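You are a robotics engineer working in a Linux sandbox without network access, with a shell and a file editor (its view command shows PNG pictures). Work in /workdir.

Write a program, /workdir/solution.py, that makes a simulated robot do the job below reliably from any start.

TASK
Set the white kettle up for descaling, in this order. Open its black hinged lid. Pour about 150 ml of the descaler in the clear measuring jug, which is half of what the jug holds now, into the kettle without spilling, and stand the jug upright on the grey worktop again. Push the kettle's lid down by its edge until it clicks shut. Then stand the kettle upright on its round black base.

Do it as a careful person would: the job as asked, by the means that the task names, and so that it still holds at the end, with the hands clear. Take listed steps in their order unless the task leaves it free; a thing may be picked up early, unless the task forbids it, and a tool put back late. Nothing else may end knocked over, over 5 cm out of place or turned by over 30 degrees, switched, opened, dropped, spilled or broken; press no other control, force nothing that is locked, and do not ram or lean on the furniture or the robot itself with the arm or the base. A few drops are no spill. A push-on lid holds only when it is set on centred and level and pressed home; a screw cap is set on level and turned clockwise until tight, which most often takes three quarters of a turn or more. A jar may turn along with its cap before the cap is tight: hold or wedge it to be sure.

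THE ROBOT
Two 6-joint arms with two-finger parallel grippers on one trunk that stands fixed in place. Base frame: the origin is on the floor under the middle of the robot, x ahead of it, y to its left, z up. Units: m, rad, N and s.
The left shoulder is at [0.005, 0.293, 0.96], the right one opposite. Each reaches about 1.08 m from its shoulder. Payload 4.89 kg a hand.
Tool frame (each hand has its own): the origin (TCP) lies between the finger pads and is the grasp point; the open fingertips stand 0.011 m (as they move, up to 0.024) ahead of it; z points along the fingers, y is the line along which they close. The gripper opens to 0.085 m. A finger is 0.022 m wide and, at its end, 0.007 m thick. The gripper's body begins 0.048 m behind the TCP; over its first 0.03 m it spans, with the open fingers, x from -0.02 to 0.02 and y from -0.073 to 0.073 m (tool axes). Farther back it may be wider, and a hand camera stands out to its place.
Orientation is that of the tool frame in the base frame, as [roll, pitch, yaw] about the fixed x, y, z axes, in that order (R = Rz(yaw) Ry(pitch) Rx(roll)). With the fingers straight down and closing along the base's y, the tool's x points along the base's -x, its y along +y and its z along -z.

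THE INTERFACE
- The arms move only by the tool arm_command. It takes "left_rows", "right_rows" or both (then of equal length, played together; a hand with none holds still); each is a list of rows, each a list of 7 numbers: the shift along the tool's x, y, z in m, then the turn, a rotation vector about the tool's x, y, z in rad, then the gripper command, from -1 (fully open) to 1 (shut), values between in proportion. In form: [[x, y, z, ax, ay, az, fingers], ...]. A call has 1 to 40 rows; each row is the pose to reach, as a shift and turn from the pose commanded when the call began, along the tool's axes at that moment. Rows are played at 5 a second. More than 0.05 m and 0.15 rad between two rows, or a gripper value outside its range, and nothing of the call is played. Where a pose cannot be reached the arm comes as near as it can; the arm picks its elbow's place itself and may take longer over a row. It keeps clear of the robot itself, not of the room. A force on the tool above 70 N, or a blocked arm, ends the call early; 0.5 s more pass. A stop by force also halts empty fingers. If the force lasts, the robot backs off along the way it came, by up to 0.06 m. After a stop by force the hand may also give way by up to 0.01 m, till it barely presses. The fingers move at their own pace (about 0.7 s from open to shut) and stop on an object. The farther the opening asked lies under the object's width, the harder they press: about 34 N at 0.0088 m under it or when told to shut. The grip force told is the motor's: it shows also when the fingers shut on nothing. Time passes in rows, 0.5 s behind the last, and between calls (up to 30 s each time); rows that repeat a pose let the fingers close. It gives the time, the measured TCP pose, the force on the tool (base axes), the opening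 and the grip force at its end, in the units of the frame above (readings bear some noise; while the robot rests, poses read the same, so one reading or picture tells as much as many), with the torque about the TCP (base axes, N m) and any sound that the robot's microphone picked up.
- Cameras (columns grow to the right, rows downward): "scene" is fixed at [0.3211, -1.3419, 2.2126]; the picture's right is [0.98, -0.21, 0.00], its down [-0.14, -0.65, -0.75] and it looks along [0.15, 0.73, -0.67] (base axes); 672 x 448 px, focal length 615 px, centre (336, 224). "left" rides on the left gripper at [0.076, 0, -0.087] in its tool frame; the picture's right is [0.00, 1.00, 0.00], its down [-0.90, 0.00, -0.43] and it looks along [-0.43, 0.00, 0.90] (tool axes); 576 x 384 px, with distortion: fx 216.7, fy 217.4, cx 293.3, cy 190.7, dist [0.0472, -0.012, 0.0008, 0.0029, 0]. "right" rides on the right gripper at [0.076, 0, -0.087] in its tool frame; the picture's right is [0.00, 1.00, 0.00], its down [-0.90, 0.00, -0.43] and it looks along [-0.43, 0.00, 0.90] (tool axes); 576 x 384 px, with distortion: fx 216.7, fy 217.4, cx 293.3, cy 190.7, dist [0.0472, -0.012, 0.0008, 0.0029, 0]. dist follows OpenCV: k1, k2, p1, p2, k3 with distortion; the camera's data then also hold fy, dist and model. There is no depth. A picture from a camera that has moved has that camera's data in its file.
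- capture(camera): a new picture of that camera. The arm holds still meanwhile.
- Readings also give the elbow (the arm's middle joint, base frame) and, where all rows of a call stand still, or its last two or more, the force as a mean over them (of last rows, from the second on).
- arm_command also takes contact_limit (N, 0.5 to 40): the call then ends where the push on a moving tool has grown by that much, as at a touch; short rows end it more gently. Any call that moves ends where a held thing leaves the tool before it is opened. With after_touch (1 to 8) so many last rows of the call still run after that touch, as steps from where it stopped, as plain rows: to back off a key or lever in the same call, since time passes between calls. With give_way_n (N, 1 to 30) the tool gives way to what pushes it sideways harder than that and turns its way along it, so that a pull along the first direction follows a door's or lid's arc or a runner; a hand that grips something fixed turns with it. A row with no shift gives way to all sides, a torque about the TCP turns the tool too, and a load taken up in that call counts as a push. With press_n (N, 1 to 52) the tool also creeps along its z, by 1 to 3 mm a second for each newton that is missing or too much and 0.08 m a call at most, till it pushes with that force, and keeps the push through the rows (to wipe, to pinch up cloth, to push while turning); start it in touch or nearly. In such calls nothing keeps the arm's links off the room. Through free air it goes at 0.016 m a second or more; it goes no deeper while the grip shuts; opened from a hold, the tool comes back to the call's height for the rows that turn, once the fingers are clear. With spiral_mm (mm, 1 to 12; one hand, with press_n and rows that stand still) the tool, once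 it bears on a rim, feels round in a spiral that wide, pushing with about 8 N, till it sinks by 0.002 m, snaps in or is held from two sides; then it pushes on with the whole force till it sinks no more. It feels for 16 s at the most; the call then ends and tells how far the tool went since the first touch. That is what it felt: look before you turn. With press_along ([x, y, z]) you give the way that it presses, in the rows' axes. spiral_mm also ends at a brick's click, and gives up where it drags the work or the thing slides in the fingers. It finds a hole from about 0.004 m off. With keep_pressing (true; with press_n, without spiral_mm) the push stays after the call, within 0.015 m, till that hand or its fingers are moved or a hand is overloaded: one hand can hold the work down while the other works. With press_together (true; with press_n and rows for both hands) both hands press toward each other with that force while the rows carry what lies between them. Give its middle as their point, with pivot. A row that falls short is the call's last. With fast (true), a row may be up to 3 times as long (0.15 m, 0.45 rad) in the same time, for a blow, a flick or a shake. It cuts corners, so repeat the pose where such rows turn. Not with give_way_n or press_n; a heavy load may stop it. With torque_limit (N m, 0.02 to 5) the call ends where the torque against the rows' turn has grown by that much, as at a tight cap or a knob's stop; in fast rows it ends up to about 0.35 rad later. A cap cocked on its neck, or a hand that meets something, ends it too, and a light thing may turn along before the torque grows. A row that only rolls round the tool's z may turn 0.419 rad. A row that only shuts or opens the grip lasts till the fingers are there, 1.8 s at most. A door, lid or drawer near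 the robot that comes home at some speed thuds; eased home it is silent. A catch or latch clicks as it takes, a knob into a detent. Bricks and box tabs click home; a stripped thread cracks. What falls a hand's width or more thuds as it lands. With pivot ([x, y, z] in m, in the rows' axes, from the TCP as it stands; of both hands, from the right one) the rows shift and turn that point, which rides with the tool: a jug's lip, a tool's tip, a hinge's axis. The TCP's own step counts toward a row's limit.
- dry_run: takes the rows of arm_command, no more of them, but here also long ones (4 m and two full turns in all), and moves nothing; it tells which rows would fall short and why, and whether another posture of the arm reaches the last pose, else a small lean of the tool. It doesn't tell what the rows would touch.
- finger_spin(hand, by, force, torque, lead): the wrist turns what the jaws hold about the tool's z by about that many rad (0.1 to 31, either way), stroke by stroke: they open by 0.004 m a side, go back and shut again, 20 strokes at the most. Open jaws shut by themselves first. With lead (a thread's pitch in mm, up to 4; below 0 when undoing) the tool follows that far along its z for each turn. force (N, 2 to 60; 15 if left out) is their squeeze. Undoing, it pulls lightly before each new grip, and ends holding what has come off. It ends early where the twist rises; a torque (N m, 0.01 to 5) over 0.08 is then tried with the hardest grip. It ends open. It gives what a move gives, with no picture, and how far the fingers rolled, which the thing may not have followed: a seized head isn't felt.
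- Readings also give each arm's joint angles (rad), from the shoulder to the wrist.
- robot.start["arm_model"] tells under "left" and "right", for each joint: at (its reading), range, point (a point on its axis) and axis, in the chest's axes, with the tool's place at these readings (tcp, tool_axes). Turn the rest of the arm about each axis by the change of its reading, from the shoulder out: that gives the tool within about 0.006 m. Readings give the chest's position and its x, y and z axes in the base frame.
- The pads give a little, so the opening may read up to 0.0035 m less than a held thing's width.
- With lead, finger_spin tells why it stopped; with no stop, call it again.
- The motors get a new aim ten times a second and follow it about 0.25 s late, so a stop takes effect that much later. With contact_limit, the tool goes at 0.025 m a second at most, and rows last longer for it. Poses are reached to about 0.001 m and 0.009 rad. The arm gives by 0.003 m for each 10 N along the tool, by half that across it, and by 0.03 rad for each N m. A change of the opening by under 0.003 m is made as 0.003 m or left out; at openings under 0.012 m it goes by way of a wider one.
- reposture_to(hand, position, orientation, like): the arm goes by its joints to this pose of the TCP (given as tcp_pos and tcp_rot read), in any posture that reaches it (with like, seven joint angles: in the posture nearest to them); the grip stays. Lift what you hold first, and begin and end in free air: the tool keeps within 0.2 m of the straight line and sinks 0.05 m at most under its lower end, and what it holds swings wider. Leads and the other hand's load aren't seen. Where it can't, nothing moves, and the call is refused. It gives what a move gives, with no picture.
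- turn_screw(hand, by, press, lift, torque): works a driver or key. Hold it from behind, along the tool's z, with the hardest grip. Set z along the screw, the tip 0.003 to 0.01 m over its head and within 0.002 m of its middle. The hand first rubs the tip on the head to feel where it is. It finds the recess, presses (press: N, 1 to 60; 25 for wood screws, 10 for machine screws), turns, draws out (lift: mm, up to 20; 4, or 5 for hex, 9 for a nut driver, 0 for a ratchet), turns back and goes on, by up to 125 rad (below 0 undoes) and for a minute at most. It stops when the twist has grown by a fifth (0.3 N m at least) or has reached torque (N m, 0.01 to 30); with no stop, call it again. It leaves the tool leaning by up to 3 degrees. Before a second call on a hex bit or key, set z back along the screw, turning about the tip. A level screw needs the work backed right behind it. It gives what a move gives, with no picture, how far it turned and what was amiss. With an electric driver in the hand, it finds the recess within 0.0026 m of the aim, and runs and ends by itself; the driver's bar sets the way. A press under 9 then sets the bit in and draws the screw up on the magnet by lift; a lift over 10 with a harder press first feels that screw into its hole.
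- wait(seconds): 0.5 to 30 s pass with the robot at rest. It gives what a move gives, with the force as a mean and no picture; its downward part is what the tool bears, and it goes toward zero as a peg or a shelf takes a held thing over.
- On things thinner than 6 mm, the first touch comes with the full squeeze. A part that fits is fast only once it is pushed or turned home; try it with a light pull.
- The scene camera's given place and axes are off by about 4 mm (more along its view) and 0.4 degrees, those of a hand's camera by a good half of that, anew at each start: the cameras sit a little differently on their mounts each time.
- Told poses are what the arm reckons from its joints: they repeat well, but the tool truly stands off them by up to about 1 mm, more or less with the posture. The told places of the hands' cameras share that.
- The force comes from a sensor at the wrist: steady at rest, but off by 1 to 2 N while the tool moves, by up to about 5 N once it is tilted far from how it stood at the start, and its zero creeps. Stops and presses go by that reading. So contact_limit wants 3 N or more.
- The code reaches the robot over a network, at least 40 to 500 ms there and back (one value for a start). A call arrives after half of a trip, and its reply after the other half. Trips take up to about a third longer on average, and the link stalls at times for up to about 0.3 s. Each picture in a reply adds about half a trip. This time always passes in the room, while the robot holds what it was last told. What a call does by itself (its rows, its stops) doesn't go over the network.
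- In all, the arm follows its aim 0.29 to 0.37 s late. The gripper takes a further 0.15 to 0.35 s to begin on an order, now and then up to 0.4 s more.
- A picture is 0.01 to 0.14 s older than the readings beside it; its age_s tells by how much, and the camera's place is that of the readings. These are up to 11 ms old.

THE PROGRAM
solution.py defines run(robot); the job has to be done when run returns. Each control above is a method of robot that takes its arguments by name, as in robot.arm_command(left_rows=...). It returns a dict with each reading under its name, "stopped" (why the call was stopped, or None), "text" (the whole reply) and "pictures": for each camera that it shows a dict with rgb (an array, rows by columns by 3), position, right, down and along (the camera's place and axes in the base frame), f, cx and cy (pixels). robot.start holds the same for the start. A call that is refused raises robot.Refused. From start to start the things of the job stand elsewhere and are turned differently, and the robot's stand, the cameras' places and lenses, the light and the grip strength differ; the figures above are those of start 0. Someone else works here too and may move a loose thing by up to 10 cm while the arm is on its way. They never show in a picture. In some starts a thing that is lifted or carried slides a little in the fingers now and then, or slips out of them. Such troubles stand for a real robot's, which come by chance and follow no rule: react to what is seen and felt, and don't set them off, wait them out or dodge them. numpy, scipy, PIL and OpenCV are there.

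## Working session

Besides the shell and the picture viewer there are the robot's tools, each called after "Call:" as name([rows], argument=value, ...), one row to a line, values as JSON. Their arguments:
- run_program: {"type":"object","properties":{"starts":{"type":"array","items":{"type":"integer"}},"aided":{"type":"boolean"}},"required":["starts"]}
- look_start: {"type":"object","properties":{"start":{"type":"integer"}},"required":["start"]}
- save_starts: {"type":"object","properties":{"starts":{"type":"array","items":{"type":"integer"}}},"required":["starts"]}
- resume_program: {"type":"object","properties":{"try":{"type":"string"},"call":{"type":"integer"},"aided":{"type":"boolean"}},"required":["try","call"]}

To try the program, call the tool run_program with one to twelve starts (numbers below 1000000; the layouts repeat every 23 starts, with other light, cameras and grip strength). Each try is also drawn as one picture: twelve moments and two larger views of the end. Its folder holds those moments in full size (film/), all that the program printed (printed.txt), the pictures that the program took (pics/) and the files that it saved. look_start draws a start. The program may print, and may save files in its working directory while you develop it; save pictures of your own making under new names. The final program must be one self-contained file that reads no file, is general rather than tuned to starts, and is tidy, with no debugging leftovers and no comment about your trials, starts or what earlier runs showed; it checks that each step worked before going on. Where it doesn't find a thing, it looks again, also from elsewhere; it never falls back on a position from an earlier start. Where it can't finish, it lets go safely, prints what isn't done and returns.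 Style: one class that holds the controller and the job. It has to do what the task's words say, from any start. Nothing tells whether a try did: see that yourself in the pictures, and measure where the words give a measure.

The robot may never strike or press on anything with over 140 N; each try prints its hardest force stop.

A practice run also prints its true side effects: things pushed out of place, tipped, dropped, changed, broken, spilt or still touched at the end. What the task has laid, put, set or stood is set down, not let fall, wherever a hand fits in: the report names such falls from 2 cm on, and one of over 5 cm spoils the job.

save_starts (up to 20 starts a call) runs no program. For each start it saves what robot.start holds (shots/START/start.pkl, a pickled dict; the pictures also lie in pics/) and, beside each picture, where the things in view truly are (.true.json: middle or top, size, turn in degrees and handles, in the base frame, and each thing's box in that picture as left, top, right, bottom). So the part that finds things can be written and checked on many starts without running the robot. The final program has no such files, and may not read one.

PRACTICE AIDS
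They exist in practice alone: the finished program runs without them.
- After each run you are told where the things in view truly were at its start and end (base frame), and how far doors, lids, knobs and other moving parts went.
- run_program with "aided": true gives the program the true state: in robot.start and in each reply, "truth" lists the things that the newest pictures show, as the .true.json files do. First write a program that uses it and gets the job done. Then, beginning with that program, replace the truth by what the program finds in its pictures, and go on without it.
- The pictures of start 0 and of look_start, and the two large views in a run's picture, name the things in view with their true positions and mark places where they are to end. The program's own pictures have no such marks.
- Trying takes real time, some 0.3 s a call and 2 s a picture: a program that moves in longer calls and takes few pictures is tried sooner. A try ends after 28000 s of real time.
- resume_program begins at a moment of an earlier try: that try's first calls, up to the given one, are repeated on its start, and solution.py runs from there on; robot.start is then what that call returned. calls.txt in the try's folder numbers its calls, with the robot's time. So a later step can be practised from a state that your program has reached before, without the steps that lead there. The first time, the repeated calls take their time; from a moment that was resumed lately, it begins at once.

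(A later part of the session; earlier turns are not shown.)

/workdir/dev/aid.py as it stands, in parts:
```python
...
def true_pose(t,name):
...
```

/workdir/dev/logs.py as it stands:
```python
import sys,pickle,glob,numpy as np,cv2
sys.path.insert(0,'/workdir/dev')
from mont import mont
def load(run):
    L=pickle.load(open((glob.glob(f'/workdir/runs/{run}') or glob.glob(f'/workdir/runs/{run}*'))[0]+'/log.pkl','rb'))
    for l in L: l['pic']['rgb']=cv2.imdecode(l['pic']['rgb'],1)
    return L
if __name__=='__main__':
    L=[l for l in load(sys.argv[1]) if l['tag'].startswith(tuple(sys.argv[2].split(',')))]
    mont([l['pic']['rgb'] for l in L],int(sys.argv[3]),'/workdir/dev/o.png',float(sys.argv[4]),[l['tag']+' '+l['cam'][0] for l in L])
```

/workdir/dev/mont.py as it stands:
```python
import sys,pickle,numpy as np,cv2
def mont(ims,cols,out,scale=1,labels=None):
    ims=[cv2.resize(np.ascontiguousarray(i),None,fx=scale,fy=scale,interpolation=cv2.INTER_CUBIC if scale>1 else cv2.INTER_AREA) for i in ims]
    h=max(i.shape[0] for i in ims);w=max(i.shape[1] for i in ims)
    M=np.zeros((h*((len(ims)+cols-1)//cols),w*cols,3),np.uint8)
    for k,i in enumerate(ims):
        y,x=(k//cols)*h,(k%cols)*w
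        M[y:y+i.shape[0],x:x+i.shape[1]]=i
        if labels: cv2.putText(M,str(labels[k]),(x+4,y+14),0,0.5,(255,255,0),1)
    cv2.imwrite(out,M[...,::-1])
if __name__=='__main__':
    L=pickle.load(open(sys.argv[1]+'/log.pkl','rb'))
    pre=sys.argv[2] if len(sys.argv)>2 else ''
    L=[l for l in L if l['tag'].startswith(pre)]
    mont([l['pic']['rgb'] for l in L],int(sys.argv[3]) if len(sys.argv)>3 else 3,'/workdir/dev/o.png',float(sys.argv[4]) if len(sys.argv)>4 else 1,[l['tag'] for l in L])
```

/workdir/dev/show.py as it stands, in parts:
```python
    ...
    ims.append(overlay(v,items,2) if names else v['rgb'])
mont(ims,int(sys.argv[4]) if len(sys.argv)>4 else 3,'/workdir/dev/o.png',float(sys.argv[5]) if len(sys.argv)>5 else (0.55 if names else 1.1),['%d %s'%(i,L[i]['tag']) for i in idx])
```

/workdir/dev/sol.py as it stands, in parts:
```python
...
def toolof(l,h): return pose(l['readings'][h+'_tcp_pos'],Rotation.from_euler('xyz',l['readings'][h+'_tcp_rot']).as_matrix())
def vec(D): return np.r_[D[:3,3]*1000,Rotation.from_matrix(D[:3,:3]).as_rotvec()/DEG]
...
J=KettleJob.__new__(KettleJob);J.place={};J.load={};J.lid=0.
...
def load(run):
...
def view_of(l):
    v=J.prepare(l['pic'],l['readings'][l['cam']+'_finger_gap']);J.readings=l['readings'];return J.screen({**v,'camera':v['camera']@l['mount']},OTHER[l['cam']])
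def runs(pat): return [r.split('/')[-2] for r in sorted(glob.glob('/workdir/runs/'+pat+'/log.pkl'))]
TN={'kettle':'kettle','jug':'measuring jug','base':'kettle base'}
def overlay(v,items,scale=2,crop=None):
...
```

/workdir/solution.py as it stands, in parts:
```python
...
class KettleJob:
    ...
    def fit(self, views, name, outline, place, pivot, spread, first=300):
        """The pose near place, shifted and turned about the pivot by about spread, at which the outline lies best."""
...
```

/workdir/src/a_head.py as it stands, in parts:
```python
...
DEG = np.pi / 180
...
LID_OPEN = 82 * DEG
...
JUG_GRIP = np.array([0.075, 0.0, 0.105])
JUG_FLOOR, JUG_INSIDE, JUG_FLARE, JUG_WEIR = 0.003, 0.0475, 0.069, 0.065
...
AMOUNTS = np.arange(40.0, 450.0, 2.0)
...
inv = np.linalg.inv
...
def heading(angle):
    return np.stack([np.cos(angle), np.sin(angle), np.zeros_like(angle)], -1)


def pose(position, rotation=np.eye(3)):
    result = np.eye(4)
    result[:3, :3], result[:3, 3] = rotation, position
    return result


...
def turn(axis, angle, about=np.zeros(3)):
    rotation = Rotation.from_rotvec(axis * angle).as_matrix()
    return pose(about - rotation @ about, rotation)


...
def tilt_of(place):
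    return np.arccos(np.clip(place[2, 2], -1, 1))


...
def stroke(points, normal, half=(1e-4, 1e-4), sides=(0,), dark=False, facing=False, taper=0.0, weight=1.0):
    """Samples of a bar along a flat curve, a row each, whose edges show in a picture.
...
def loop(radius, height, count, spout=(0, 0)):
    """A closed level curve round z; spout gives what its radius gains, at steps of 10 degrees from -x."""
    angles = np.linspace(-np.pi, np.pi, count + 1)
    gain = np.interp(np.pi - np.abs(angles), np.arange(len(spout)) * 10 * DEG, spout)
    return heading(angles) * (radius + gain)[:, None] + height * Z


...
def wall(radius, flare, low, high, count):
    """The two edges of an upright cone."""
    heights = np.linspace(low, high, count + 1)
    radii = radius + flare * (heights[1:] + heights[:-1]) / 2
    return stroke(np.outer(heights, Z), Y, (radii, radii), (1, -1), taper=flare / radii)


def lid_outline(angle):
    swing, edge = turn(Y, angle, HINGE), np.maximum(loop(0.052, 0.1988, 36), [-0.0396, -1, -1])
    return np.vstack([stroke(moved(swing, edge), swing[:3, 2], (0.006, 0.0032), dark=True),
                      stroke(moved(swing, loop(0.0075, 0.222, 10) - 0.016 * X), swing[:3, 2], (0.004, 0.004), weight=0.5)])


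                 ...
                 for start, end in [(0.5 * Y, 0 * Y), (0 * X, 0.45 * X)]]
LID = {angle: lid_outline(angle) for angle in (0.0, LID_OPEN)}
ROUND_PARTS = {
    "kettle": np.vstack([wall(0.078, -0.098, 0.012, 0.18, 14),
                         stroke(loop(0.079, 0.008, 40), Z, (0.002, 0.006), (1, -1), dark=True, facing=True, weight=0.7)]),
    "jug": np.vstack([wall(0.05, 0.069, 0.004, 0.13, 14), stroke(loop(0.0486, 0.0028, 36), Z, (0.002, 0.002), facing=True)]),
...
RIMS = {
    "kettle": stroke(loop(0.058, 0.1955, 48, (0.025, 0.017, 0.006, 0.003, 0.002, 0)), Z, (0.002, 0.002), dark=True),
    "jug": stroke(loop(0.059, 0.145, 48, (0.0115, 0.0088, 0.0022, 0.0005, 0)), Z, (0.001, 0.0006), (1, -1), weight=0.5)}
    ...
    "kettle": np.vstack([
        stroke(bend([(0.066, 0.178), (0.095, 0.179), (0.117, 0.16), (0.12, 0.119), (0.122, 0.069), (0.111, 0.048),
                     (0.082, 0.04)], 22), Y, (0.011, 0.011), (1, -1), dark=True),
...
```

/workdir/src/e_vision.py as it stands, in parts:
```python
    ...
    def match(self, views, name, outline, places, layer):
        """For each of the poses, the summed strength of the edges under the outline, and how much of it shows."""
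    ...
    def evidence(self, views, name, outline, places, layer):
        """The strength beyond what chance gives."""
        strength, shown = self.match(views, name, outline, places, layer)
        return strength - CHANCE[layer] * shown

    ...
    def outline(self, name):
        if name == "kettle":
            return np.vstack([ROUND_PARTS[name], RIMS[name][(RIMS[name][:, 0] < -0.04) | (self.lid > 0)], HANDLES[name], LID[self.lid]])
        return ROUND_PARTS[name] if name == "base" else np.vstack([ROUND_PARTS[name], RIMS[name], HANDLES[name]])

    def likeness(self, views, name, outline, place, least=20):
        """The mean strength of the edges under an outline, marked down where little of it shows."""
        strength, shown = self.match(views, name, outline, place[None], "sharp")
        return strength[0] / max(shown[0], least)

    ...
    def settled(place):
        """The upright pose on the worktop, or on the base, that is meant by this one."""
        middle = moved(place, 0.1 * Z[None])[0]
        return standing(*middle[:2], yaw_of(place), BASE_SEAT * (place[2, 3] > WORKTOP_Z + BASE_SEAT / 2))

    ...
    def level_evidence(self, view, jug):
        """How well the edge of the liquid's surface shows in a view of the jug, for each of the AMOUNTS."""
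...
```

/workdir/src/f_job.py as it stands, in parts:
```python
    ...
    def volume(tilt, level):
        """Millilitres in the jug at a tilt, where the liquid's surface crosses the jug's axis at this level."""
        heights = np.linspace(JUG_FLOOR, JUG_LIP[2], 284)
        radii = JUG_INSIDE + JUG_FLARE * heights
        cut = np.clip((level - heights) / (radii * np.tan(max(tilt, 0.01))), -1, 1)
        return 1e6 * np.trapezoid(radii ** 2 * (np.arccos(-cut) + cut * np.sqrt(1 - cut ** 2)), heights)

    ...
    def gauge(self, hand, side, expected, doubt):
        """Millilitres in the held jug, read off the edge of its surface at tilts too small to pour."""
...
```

```bash
cd /workdir && python3 - <<'E'
p='src/a_head.py';s=open(p).read()
s=s.replace("loop(0.052, 0.1988, 36), [-0.0396, -1, -1]","loop(0.052, 0.198, 36), [-0.039, -1, -1]").replace("(0.006, 0.0032), dark","(0.006, 0.0038), dark").replace("loop(0.0075, 0.222, 10)","loop(0.0075, 0.221, 10)")
s=s.replace("wall(0.078, -0.098, 0.012, 0.18, 14)","wall(0.078, -0.104, 0.012, 0.18, 14)").replace("loop(0.079, 0.008, 40), Z, (0.002, 0.006)","loop(0.079, 0.0115, 40), Z, (0.0027, 0.005)")
s=s.replace('''    "kettle": stroke(loop(0.058, 0.1955, 48, (0.025, 0.017, 0.006, 0.003, 0.002, 0)), Z, (0.002, 0.002), dark=True),''','''    "kettle": np.vstack([stroke(loop(0.0556, 0.1947, 48, SPOUT), Z, dark=True),
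                         stroke(loop(0.058, 0.1955, 48, SPOUT), Z, (0.0024, 0.0024), weight=0.5)]),''')
s=s.replace("LID = {angle","SPOUT = 0.0244, 0.0164, 0.0055, 0.0026, 0.0016, 0\nLID = {angle")
s=s.replace("(0.095, 0.179), (0.117, 0.16), (0.12, 0.119), (0.122, 0.069)","(0.096, 0.179), (0.1174, 0.159), (0.12, 0.121), (0.1227, 0.071)")
open(p,'w').write(s)
E
cat > /tmp/t2.py <<'E'
import sys;sys.path.insert(0,'/workdir/dev')
from sol import *
rng=np.random.default_rng(0);R=[]
name=sys.argv[1]
for r in runs('018_*')+runs('020_*'):
    L=load(r)
    for i,l in enumerate(L):
        if i<6 or TN[name] not in l['fresh'] or 'kettle' not in l['truth']: continue
        if any(n==name for n,_ in l['load'].values()) or 'survey' in l['tag']: continue
        tag=l['tag'];own=l['cam'] in l['load']
        if name=='kettle' and own and rng.random()<0.7: continue
        if name=='base' and 'kettle' not in tag: continue
        if name=='jug' and not('reach' in tag or 'inspect' in tag): continue
        T=true_pose(l['truth'],name);K=true_pose(l['truth'],'kettle')
        if name!='base' and np.linalg.norm(T[:3,3]-l['pic']['position'])>(0.42 if name=='jug' else 0.75): continue
        v=view_of(l);J.place={'kettle':K};J.load={};lid=J.lid=LID_OPEN*(l['truth']['kettle lid']['now']>40);ol=J.outline(name);sp=(5,5,1,.1,.1,4)
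        if J.match([v],name,ol,T[None],'sharp')[1][0]<12: continue
        N=T@pose(rng.normal(0,0.003,3)*[1,1,0])@turn(Z,rng.normal()*2*DEG)
        F=J.fit([v],name,ol,N,0.1*Z,sp,400);a,sh=J.match([v],name,ol,F[None],'sharp');e=vec(inv(T)@J.settled(F));fq=[]
        for k in range(2):
            N=pose(heading(rng.uniform(0,6.3))*(0.03,0.07)[k])@T;G=J.fit([v],name,ol,N,0.1*Z,sp,400);fq.append((J.likeness([v],name,ol,G),np.linalg.norm(G[:2,3]-T[:2,3])*1000))
        d=0
        if name=='kettle':
            e1=J.evidence([v],name,ol,F[None],'sharp')[0];J.lid=LID_OPEN-lid;o2=J.outline(name);G=J.fit([v],name,o2,F,0.1*Z,(2,2,1,.1,.1,2),100);d=e1-J.evidence([v],name,o2,G[None],'sharp')[0]
        R.append(dict(r=r,i=i,tag=tag,own=own,q=a[0]/sh[0],sh=sh[0],err=np.hypot(*e[:2]),yaw=e[5],fq=fq,d=d,lid=lid>0))
pickle.dump(R,open('/tmp/t2_%s.pkl'%name,'wb'))
E
cat > /tmp/t2s.py <<'E'
import pickle,sys,numpy as np,collections
R=pickle.load(open('/tmp/t2_%s.pkl'%sys.argv[1],'rb'));G=collections.defaultdict(list)
for r in R: G[r['tag'][-32:],r['own'],r['lid']].append(r)
P=lambda x,f='%.2f',p=(0,10,50):'/'.join(f%v for v in np.percentile(x,p)) if len(x) else '-'
for k,g in sorted(G.items()):
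    print('%32s own%d lid%d n%2d'%(*k,len(g)),'q',P([r['q'] for r in g]),'false',P([q for r in g for q,e in r['fq'] if e>10],p=(50,90,100)),'sh',P([r['sh'] for r in g],'%.0f',(0,50)),'err',P([r['err'] for r in g],'%.0f',(50,100)),'yaw',P([abs(r['yaw']) for r in g],'%.0f',(100,)),'d',P([r['d'] for r in g],'%.0f'))
E
(python3 /tmp/t2.py kettle & (python3 /tmp/t2.py jug; python3 /tmp/t2.py base); wait); for n in kettle jug base; do echo $n; python3 /tmp/t2s.py $n; done
```

```text
kettle
            check_pour/pour/snap own0 lid1 n 8 q 0.45/0.49/0.54 false 0.11/0.14/0.15 sh 125/167 err 2/3 yaw 1 d 20/20/27
            check_pour/pour/snap own1 lid1 n 6 q 0.36/0.41/0.49 false 0.11/0.20/0.26 sh 28/34 err 4/6 yaw 2 d -1/-1/-0
           gauge/check_hold/snap own1 lid1 n 7 q 0.21/0.25/0.31 false 0.11/0.18/0.20 sh 34/38 err 4/7 yaw 1 d -1/-0/0
                insist/pour/snap own0 lid1 n 9 q 0.44/0.45/0.48 false 0.13/0.16/0.17 sh 86/159 err 2/3 yaw 1 d 4/8/13
         insist/seat_kettle/snap own0 lid0 n12 q 0.38/0.43/0.49 false 0.16/0.43/0.53 sh 58/97 err 2/8 yaw 1 d -10/-2/-0
               inspect/look/snap own0 lid0 n11 q 0.41/0.44/0.49 false 0.11/0.15/0.17 sh 116/117 err 2/5 yaw 1 d 1/2/4
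               inspect/look/snap own0 lid1 n26 q 0.43/0.44/0.49 false 0.17/0.31/0.41 sh 23/60 err 4/7 yaw 7 d -1/-1/1
            pour/check_hold/snap own1 lid1 n 1 q 0.41/0.41/0.41 false 0.16/0.16/0.16 sh 31/31 err 2/2 yaw 0 d -0/-0/-0
                 pour/meter/snap own0 lid1 n 6 q 0.42/0.42/0.46 false 0.12/0.14/0.14 sh 159/164 err 1/3 yaw 0 d 12/12/14
          pour/put_jug_back/snap own1 lid1 n 2 q 0.41/0.41/0.42 false 0.17/0.24/0.27 sh 39/44 err 5/7 yaw 2 d -1/-1/-0
                 pour/watch/snap own0 lid1 n 8 q 0.46/0.48/0.53 false 0.12/0.16/0.18 sh 125/167 err 2/3 yaw 1 d 19/19/26
  seat_kettle/follow_kettle/snap own0 lid0 n 2 q 0.43/0.45/0.54 false 0.10/0.12/0.12 sh 64/92 err 3/5 yaw 1 d -4/-3/-2
  seat_kettle/follow_kettle/snap own0 lid1 n 2 q 0.48/0.49/0.51 false 0.11/0.15/0.15 sh 113/143 err 1/1 yaw 1 d 12/13/17
         shut_lid/reach_for/snap own0 lid1 n 9 q 0.29/0.34/0.37 false 0.12/0.16/0.17 sh 113/127 err 2/6 yaw 1 d 6/12/16
             take/reach_for/snap own0 lid0 n26 q 0.30/0.38/0.46 false 0.14/0.21/0.56 sh 14/88 err 1/7 yaw 5 d -6/-1/1
             take/reach_for/snap own0 lid1 n12 q 0.40/0.41/0.47 false 0.14/0.24/0.29 sh 25/42 err 4/7 yaw 1 d -2/-1/-0
jug
               inspect/look/snap own0 lid1 n20 q 0.47/0.48/0.53 false 0.18/0.22/0.24 sh 94/95 err 1/2 yaw 2 d 0/0/0
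             take/reach_for/snap own0 lid0 n10 q 0.55/0.55/0.60 false 0.16/0.19/0.32 sh 68/76 err 1/2 yaw 1 d 0/0/0
             take/reach_for/snap own0 lid1 n12 q 0.55/0.56/0.58 false 0.16/0.18/0.22 sh 76/76 err 1/2 yaw 1 d 0/0/0
base
         insist/seat_kettle/snap own0 lid0 n17 q 0.47/0.53/0.61 false 0.17/0.34/0.40 sh 16/25 err 2/3 yaw 5 d 0/0/0
         insist/seat_kettle/snap own1 lid0 n 4 q 0.71/0.73/0.81 false 0.10/0.15/0.17 sh 38/38 err 1/2 yaw 5 d 0/0/0
  seat_kettle/follow_kettle/snap own0 lid0 n17 q 0.43/0.45/0.65 false 0.18/0.31/0.46 sh 25/41 err 1/2 yaw 5 d 0/0/0
  seat_kettle/follow_kettle/snap own0 lid1 n 5 q 0.63/0.64/0.66 false 0.16/0.38/0.42 sh 16/25 err 1/2 yaw 6 d 0/0/0
  seat_kettle/follow_kettle/snap own1 lid0 n 1 q 0.80/0.80/0.80 false 0.21/0.33/0.37 sh 23/23 err 1/1 yaw 6 d 0/0/0
          seat_kettle/watch/snap own0 lid0 n 6 q 0.65/0.67/0.74 false 0.15/0.17/0.17 sh 40/42 err 2/3 yaw 5 d 0/0/0
```

```bash
cd /workdir && cat > /tmp/t3.py <<'E'
import sys;sys.path.insert(0,'/workdir/dev')
from sol import *
import collections
G=collections.defaultdict(list)
for r in runs('018_*')+runs('020_*'):
    L=load(r)
    for i,l in enumerate(L):
        if i<3 or 'kettle' not in l['fresh'] or l['cam'] in l['load']: continue
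        T=true_pose(l['truth'],'kettle');v=view_of(l);J.place={'kettle':T};J.load={};lid=J.lid=LID_OPEN*(l['truth']['kettle lid']['now']>40)
        J.lid=LID_OPEN
        if J.match([v],'kettle',LID[LID_OPEN],T[None],'sharp')[1][0]<12: continue
        J.lid=lid;F=J.fit([v],'kettle',J.outline('kettle'),T,0.1*Z,(3,3,1,.1,.1,2),100);J.lid=LID_OPEN
        a,sh=J.match([v],'kettle',LID[LID_OPEN],F[None],'sharp')
        F=J.fit([v],'kettle',J.outline('kettle'),F,0.1*Z,(2,2,1,.1,.1,2),100);b,s2=J.match([v],'kettle',LID[LID_OPEN],F[None],'sharp')
        G[l['tag'][-28:],lid>0].append((a[0]/sh[0],b[0]/s2[0],sh[0]))
P=lambda x,f='%.2f',p=(0,10,50,90,100):'/'.join(f%v for v in np.percentile(x,p))
for k,g in sorted(G.items()): g=np.array(g);print('%28s lid%d n%2d'%(*k,len(g)),P(g[:,0]),'refit',P(g[:,1]),P(g[:,2],'%.0f',(0,50)))
E
python3 /tmp/t3.py
```

```text
at_kettle/follow_kettle/snap lid0 n12 0.01/0.01/0.05/0.17/0.19 refit 0.02/0.02/0.06/0.17/0.20 15/23
at_kettle/follow_kettle/snap lid1 n 5 0.34/0.35/0.59/0.66/0.69 refit 0.37/0.37/0.57/0.67/0.70 18/29
        check_pour/pour/snap lid1 n 8 0.46/0.47/0.60/0.65/0.66 refit 0.48/0.49/0.61/0.67/0.68 27/30
            insist/pour/snap lid1 n 8 0.32/0.34/0.42/0.49/0.53 refit 0.32/0.34/0.42/0.47/0.50 13/30
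     insist/seat_kettle/snap lid0 n17 0.00/0.00/0.02/0.08/0.14 refit 0.00/0.01/0.03/0.09/0.19 15/22
           inspect/look/snap lid0 n11 0.04/0.05/0.06/0.10/0.11 refit 0.04/0.05/0.08/0.10/0.13 24/26
           inspect/look/snap lid1 n 9 0.27/0.29/0.50/0.52/0.56 refit 0.27/0.32/0.51/0.56/0.59 24/30
             pour/meter/snap lid1 n 6 0.32/0.33/0.44/0.46/0.46 refit 0.32/0.33/0.44/0.46/0.46 30/31
             pour/watch/snap lid1 n 8 0.45/0.45/0.58/0.64/0.64 refit 0.45/0.46/0.59/0.65/0.65 27/30
      seat_kettle/watch/snap lid0 n 2 0.01/0.01/0.02/0.03/0.03 refit 0.01/0.01/0.02/0.03/0.04 12/21
     shut_lid/reach_for/snap lid1 n 9 0.13/0.17/0.36/0.60/0.69 refit 0.13/0.19/0.37/0.59/0.70 26/28
            survey/look/snap lid0 n28 0.01/0.01/0.06/0.11/0.12 refit 0.01/0.01/0.06/0.12/0.17 14/27
            survey/look/snap lid1 n21 0.22/0.33/0.42/0.54/0.75 refit 0.20/0.34/0.43/0.54/0.75 12/29
         take/reach_for/snap lid0 n19 0.01/0.02/0.06/0.13/0.22 refit 0.01/0.02/0.06/0.15/0.22 13/15
         take/reach_for/snap lid1 n 1 0.76/0.76/0.76/0.76/0.76 refit 0.77/0.77/0.77/0.77/0.77 15/15
```

```bash
cd /workdir && cat > /tmp/v2.py <<'E'
import sys;sys.path.insert(0,'/workdir/dev')
from sol import *
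ims=[]
def edge_of(jug,ml):
    up,levels=jug[2,:3],np.linspace(-0.05,0.1,76);outward=loop(1,0,60)
    level=np.interp(ml,[J.volume(tilt_of(jug),x)+1e-3*x for x in levels],levels)
    h=(level*up[2]-JUG_INSIDE*outward@up)/(up[2]+JUG_FLARE*outward@up);e=outward*(JUG_INSIDE+JUG_FLARE*h[:,None])+np.outer(h,Z)
    return stroke(e,up,dark=True,weight=h[1:]>JUG_FLOOR+0.004)
for r,idx,ml in(('020_start2',(29,30),149),('020_start1',(23,),137),('020_start5',(None,),150),('020_start2',(19,),306),('020_start5',(0,),306)):
  L=load(r);g=[i for i,l in enumerate(L) if l['tag'].startswith('gauge')]
  for i in idx:
    i=g[-1] if i is None else g[0] if i==0 else i
    l=L[i];v=view_of(l);h=l['cam'];J.place={};J.lid=0.;T=J.fit([v],'jug',J.outline('jug'),true_pose(l['truth'],'jug'),JUG_GRIP,(1,1,1,.5,.5,.5))
    for it in([],[('jug',edge_of(T,ml)[::2],T)]):
        ims.append(overlay(v,it,2)[200:600,100:640] if T[:3,3]@v['camera'][:3,0]<v['camera'][:3,3]@v['camera'][:3,0] else overlay(v,it,2)[200:600,520:1060])
mont(ims,4,'/workdir/dev/o.png',0.9)
E
python3 /tmp/v2.py
```

```text
(no output)
```

View /workdir/dev/o.png

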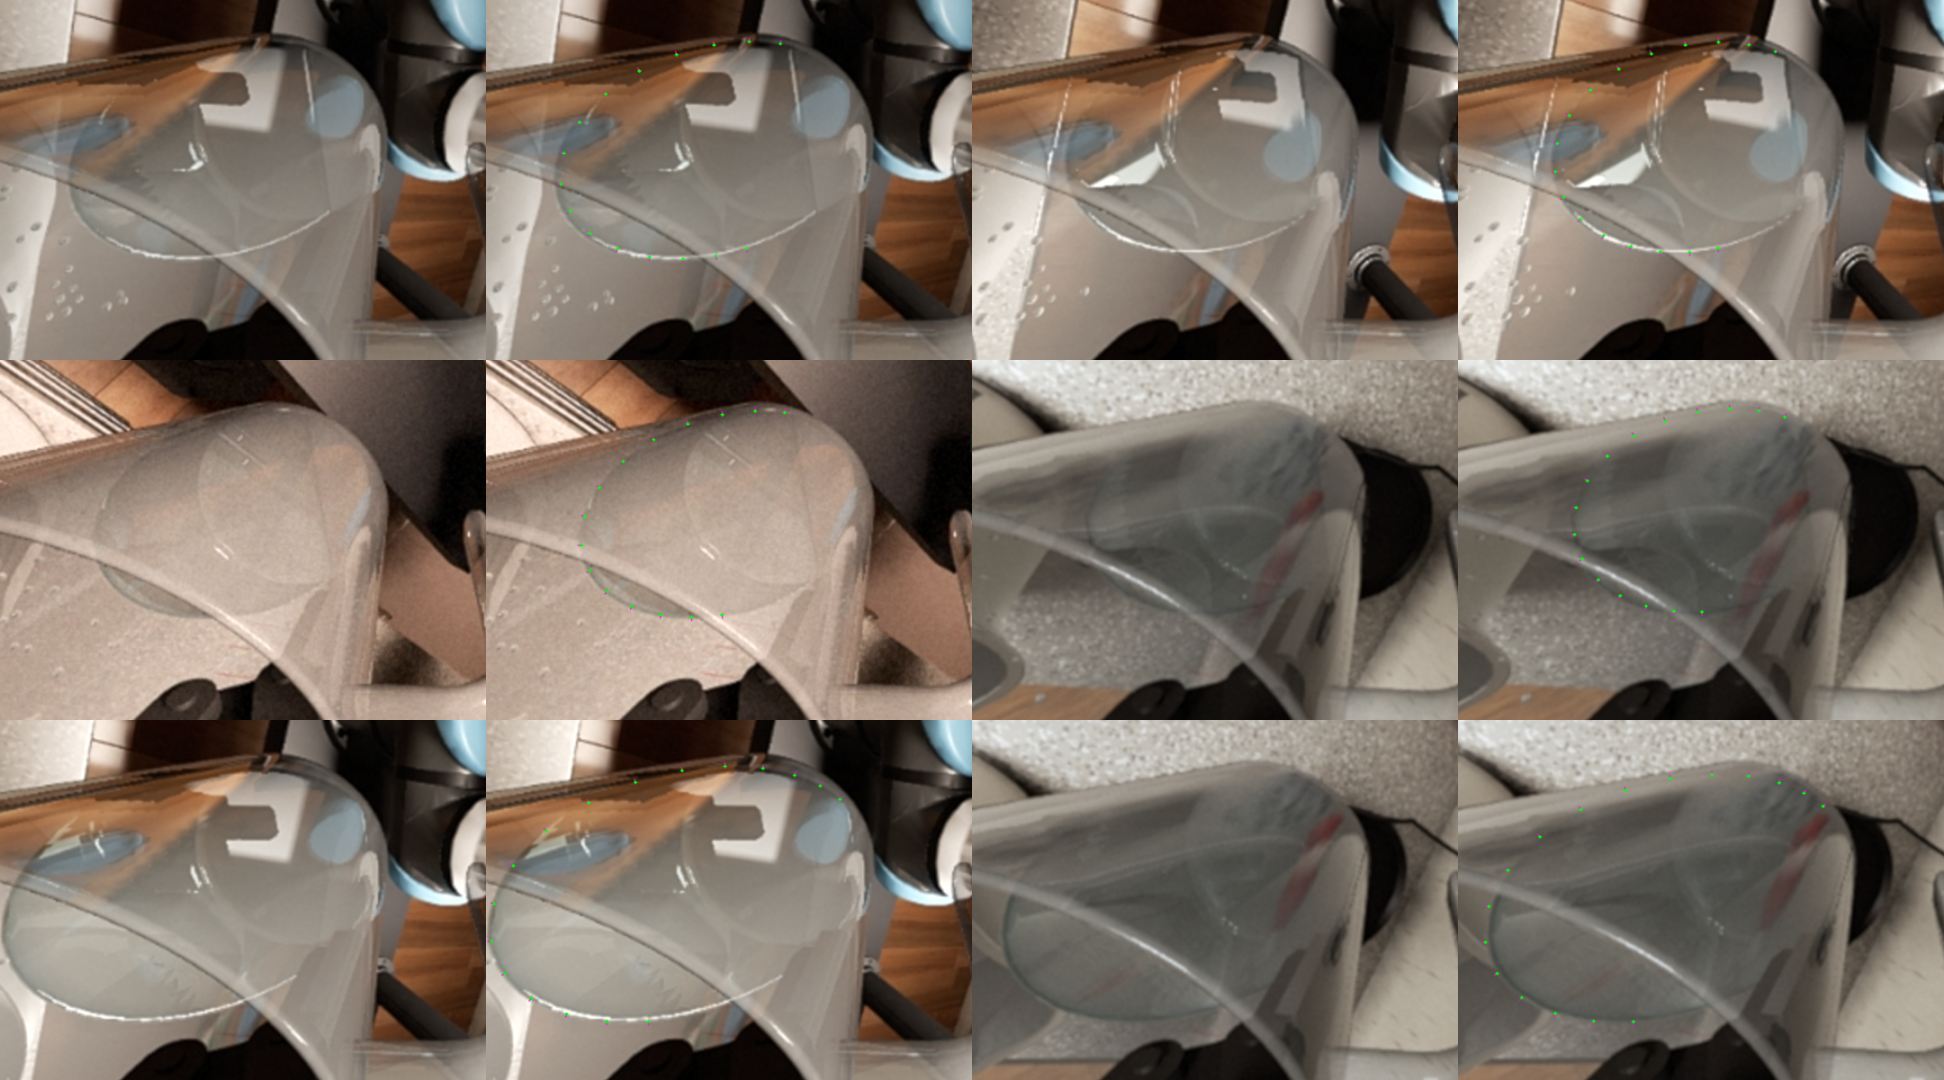

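```bash
cd /workdir && cat > /tmp/t4.py <<'E'
import sys;sys.path.insert(0,'/workdir/dev')
from sol import *
D=[]
for r in runs('019_*')+runs('020_*'):
    L=load(r);k=0
    for i,l in enumerate(L):
        h=l['cam']
        if l['tag'].startswith('pour/meter'): k+=1
        if h not in l['load'] or not(l['tag'].startswith('gauge') or l['tag'][0]=='g' and l['tag'].endswith('_40')): continue
        v=view_of(l);J.place={};J.lid=0.;N=toolof(l,h)@l['load'][h][1];T=true_pose(l['truth'],'jug')
        F=J.fit([v],'jug',J.outline('jug'),T,JUG_GRIP,(1.5,2,2,1,1,1))
        D.append(dict(r=r,k=l['tag'][1] if r<'020' else k,v={k:x for k,x in v.items() if k not in('sharp','wide')},F=F))
pickle.dump(D,open('/tmp/gauge.pkl','wb'));print(len(D))
E
python3 /tmp/t4.py
cat > /tmp/t5.py <<'E'
import sys;sys.path.insert(0,'/workdir/dev')
from sol import *
D=pickle.load(open('/tmp/gauge.pkl','rb'))
def edges(grey,noise,w=1.):
    u,v=np.meshgrid(*[np.arange(-10,11)]*2);S=[]
    for angle in np.arange(12)*15*DEG:
        ac,al=u*np.cos(angle)+v*np.sin(angle),v*np.cos(angle)-u*np.sin(angle);k=ac*np.exp(-ac**2/2/w**2-al**2/32);S.append(cv2.filter2D(grey,-1,k/np.sum(k*ac)))
    S=np.array(S+[-s for s in S]);sh=S/np.hypot(cv2.GaussianBlur(cv2.dilate(S.max(0),np.ones((3,3))),(0,0),1),noise)
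    return (200*np.clip(sh,0,1.1)**2).astype(np.uint8)
last=None;M=[]
for d in D:
    rgb=d['v']['rgb'].astype(np.float32);g=rgb@np.float32([.5,.3,.2]);lg=np.log(rgb+15);c=100*(lg[...,0]-lg[...,1]);out=[];J.place={};J.lid=0.
    E=[J.level_evidence({**d['v'],'sharp':e},d['F']) for e in(edges(g,0.8+0.02*cv2.GaussianBlur(g,(0,0),3)),edges(g,0.4+0.006*cv2.GaussianBlur(g,(0,0),3)),edges(c,0.5,1.3),edges(c,0.8,1.3))]
    E+=[E[1]+E[2]];m=[]
    for s in E: k=s.argmax();m.append(s[k]-s[np.abs(AMOUNTS-AMOUNTS[k])>16].max());out.append('%3.0f %4.1f'%(AMOUNTS[k],m[-1]))
    M.append(m);print(d['r'][1:3],d['r'][9:],d['k'],'%2.0f'%(tilt_of(d['F'])/DEG),' | '.join(out))
print(np.percentile(M,(10,50),axis=0))
E
python3 /tmp/t5.py
```

```text
45
19 0 0 41 304 13.2 | 304 13.9 | 304 13.7 | 304 12.1 | 304 27.6
19 0 1 42 198  9.4 | 198  8.9 | 198 11.3 | 198 10.1 | 198 21.9
19 0 2 43 168  7.3 | 168  6.9 | 168 11.7 | 168 10.3 | 168 20.7
19 0 3 43 126  8.1 | 126  8.0 | 126 11.8 | 126 10.2 | 126 22.2
19 1 0 41 314  3.1 | 314  3.0 | 314  3.4 | 314  3.3 | 314  7.9
19 1 1 42 170  1.1 | 170  1.4 | 174  9.3 | 174  7.7 | 172 11.3
19 1 2 42 134  1.5 | 134  2.1 | 138  9.4 | 138  8.1 | 136 11.9
19 1 3 42 128  2.2 | 128  3.0 | 132  8.9 | 132  7.9 | 128 13.5
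19 2 0 41 312  1.3 | 312  2.1 | 312 10.6 | 312  9.1 | 312 16.8
19 3 0 41 308  9.3 | 308 11.0 | 308 11.6 | 308 10.0 | 308 22.6
19 3 1 41 178 10.4 | 178 12.3 | 178  9.6 | 178  7.9 | 178 21.9
19 3 2 42 130 10.5 | 130 11.1 | 132 10.2 | 132  8.2 | 130 22.0
19 3 3 42 130 10.5 | 130 11.6 | 130  9.6 | 130  7.5 | 130 22.6
19 6 0 40 306 11.3 | 306 12.2 | 306 11.6 | 306 10.5 | 306 24.9
19 6 1 40 196 12.0 | 196 13.0 | 198 11.2 | 198  9.8 | 196 23.5
19 6 2 40 148 12.6 | 148 13.4 | 150 10.2 | 150  8.7 | 148 23.1
19 6 3 41 148 12.4 | 148 13.1 | 150 10.4 | 150  9.0 | 148 23.3
19 9 0 41 308 13.5 | 308 15.2 | 308 10.2 | 308  8.9 | 308 26.8
19 9 1 41 178 12.1 | 178 14.4 | 180 11.7 | 180  9.9 | 178 25.2
19 9 2 41 136 12.8 | 136 13.7 | 138 10.8 | 138  8.9 | 136 24.6
19 9 3 41 136 12.3 | 136 13.4 | 138 10.8 | 138  8.9 | 136 24.2
20 1 0 42 306  9.8 | 306 11.2 | 308  6.5 | 306  5.4 | 306 19.6
20 1 0 35 306 12.7 | 306 14.6 | 310  7.2 | 310  5.2 | 308 22.1
20 1 1 40 202 11.0 | 202 13.1 | 204  6.9 | 204  5.3 | 202 19.8
20 1 1 34 206  9.9 | 206 11.8 | 210  5.1 | 210  3.7 | 206 17.6
20 1 2 41 138  8.7 | 138 10.5 | 142  5.8 | 142  4.3 | 140 17.1
20 1 2 34 144  8.0 | 144  9.8 | 148  2.8 | 148  2.1 | 144 13.6
20 2 0 41 314  1.4 | 314  1.5 | 308 10.0 | 308  8.4 | 312 11.8
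20 2 0 34 294  0.1 | 294  0.1 | 310  8.5 | 310  7.0 | 312 10.0
20 2 0 38 312  1.4 | 312  1.6 | 310  9.2 | 310  7.8 | 310 11.4
20 2 0 26 312  1.5 | 312  1.4 | 312  6.1 | 312  5.2 | 312  8.4
20 2 1 42 180  1.8 | 180  2.5 | 182  6.8 | 182  5.7 | 180 13.0
20 2 1 34 170  1.5 | 168  1.1 | 194  7.2 | 194  6.4 | 196  9.6
20 2 1 38 180  0.8 | 180  1.3 | 182  9.1 | 182  7.9 | 182 12.3
20 2 1 26 198  2.3 | 198  2.6 | 194  5.6 | 194  4.9 | 196  8.0
20 2 2 42 160  2.9 | 160  3.7 | 162  5.5 | 162  4.5 | 160 13.0
20 2 2 34 142  1.6 | 142  1.2 | 164  6.8 | 164  5.9 | 162  7.9
20 2 2 38 140  0.6 | 160  0.0 | 162  7.8 | 162  6.6 | 160 10.8
20 2 2 26 180  2.1 | 180  2.3 | 176  3.6 | 176  3.0 | 178  7.4
20 5 0 42 306  5.5 | 306  6.9 | 308 11.1 | 308  9.5 | 308 20.4
20 5 0 34 310  7.8 | 310 10.1 | 308  9.3 | 308  7.5 | 310 20.4
20 5 1 42 186  3.4 | 186  4.5 | 186 10.5 | 188  8.2 | 186 17.6
20 5 1 34 190  1.8 | 190  2.8 | 186  7.9 | 188  5.9 | 188 13.6
20 5 2 42 158  2.4 | 158  3.2 | 158  9.6 | 158  7.0 | 158 14.8
20 5 2 34 162  1.2 | 162  2.0 | 160  6.6 | 160  4.9 | 162 11.2
[[ 1.2644  1.3492  5.5766  4.373   8.8478]
 [ 7.3072  6.9196  9.2741  7.8472 17.5599]]
```

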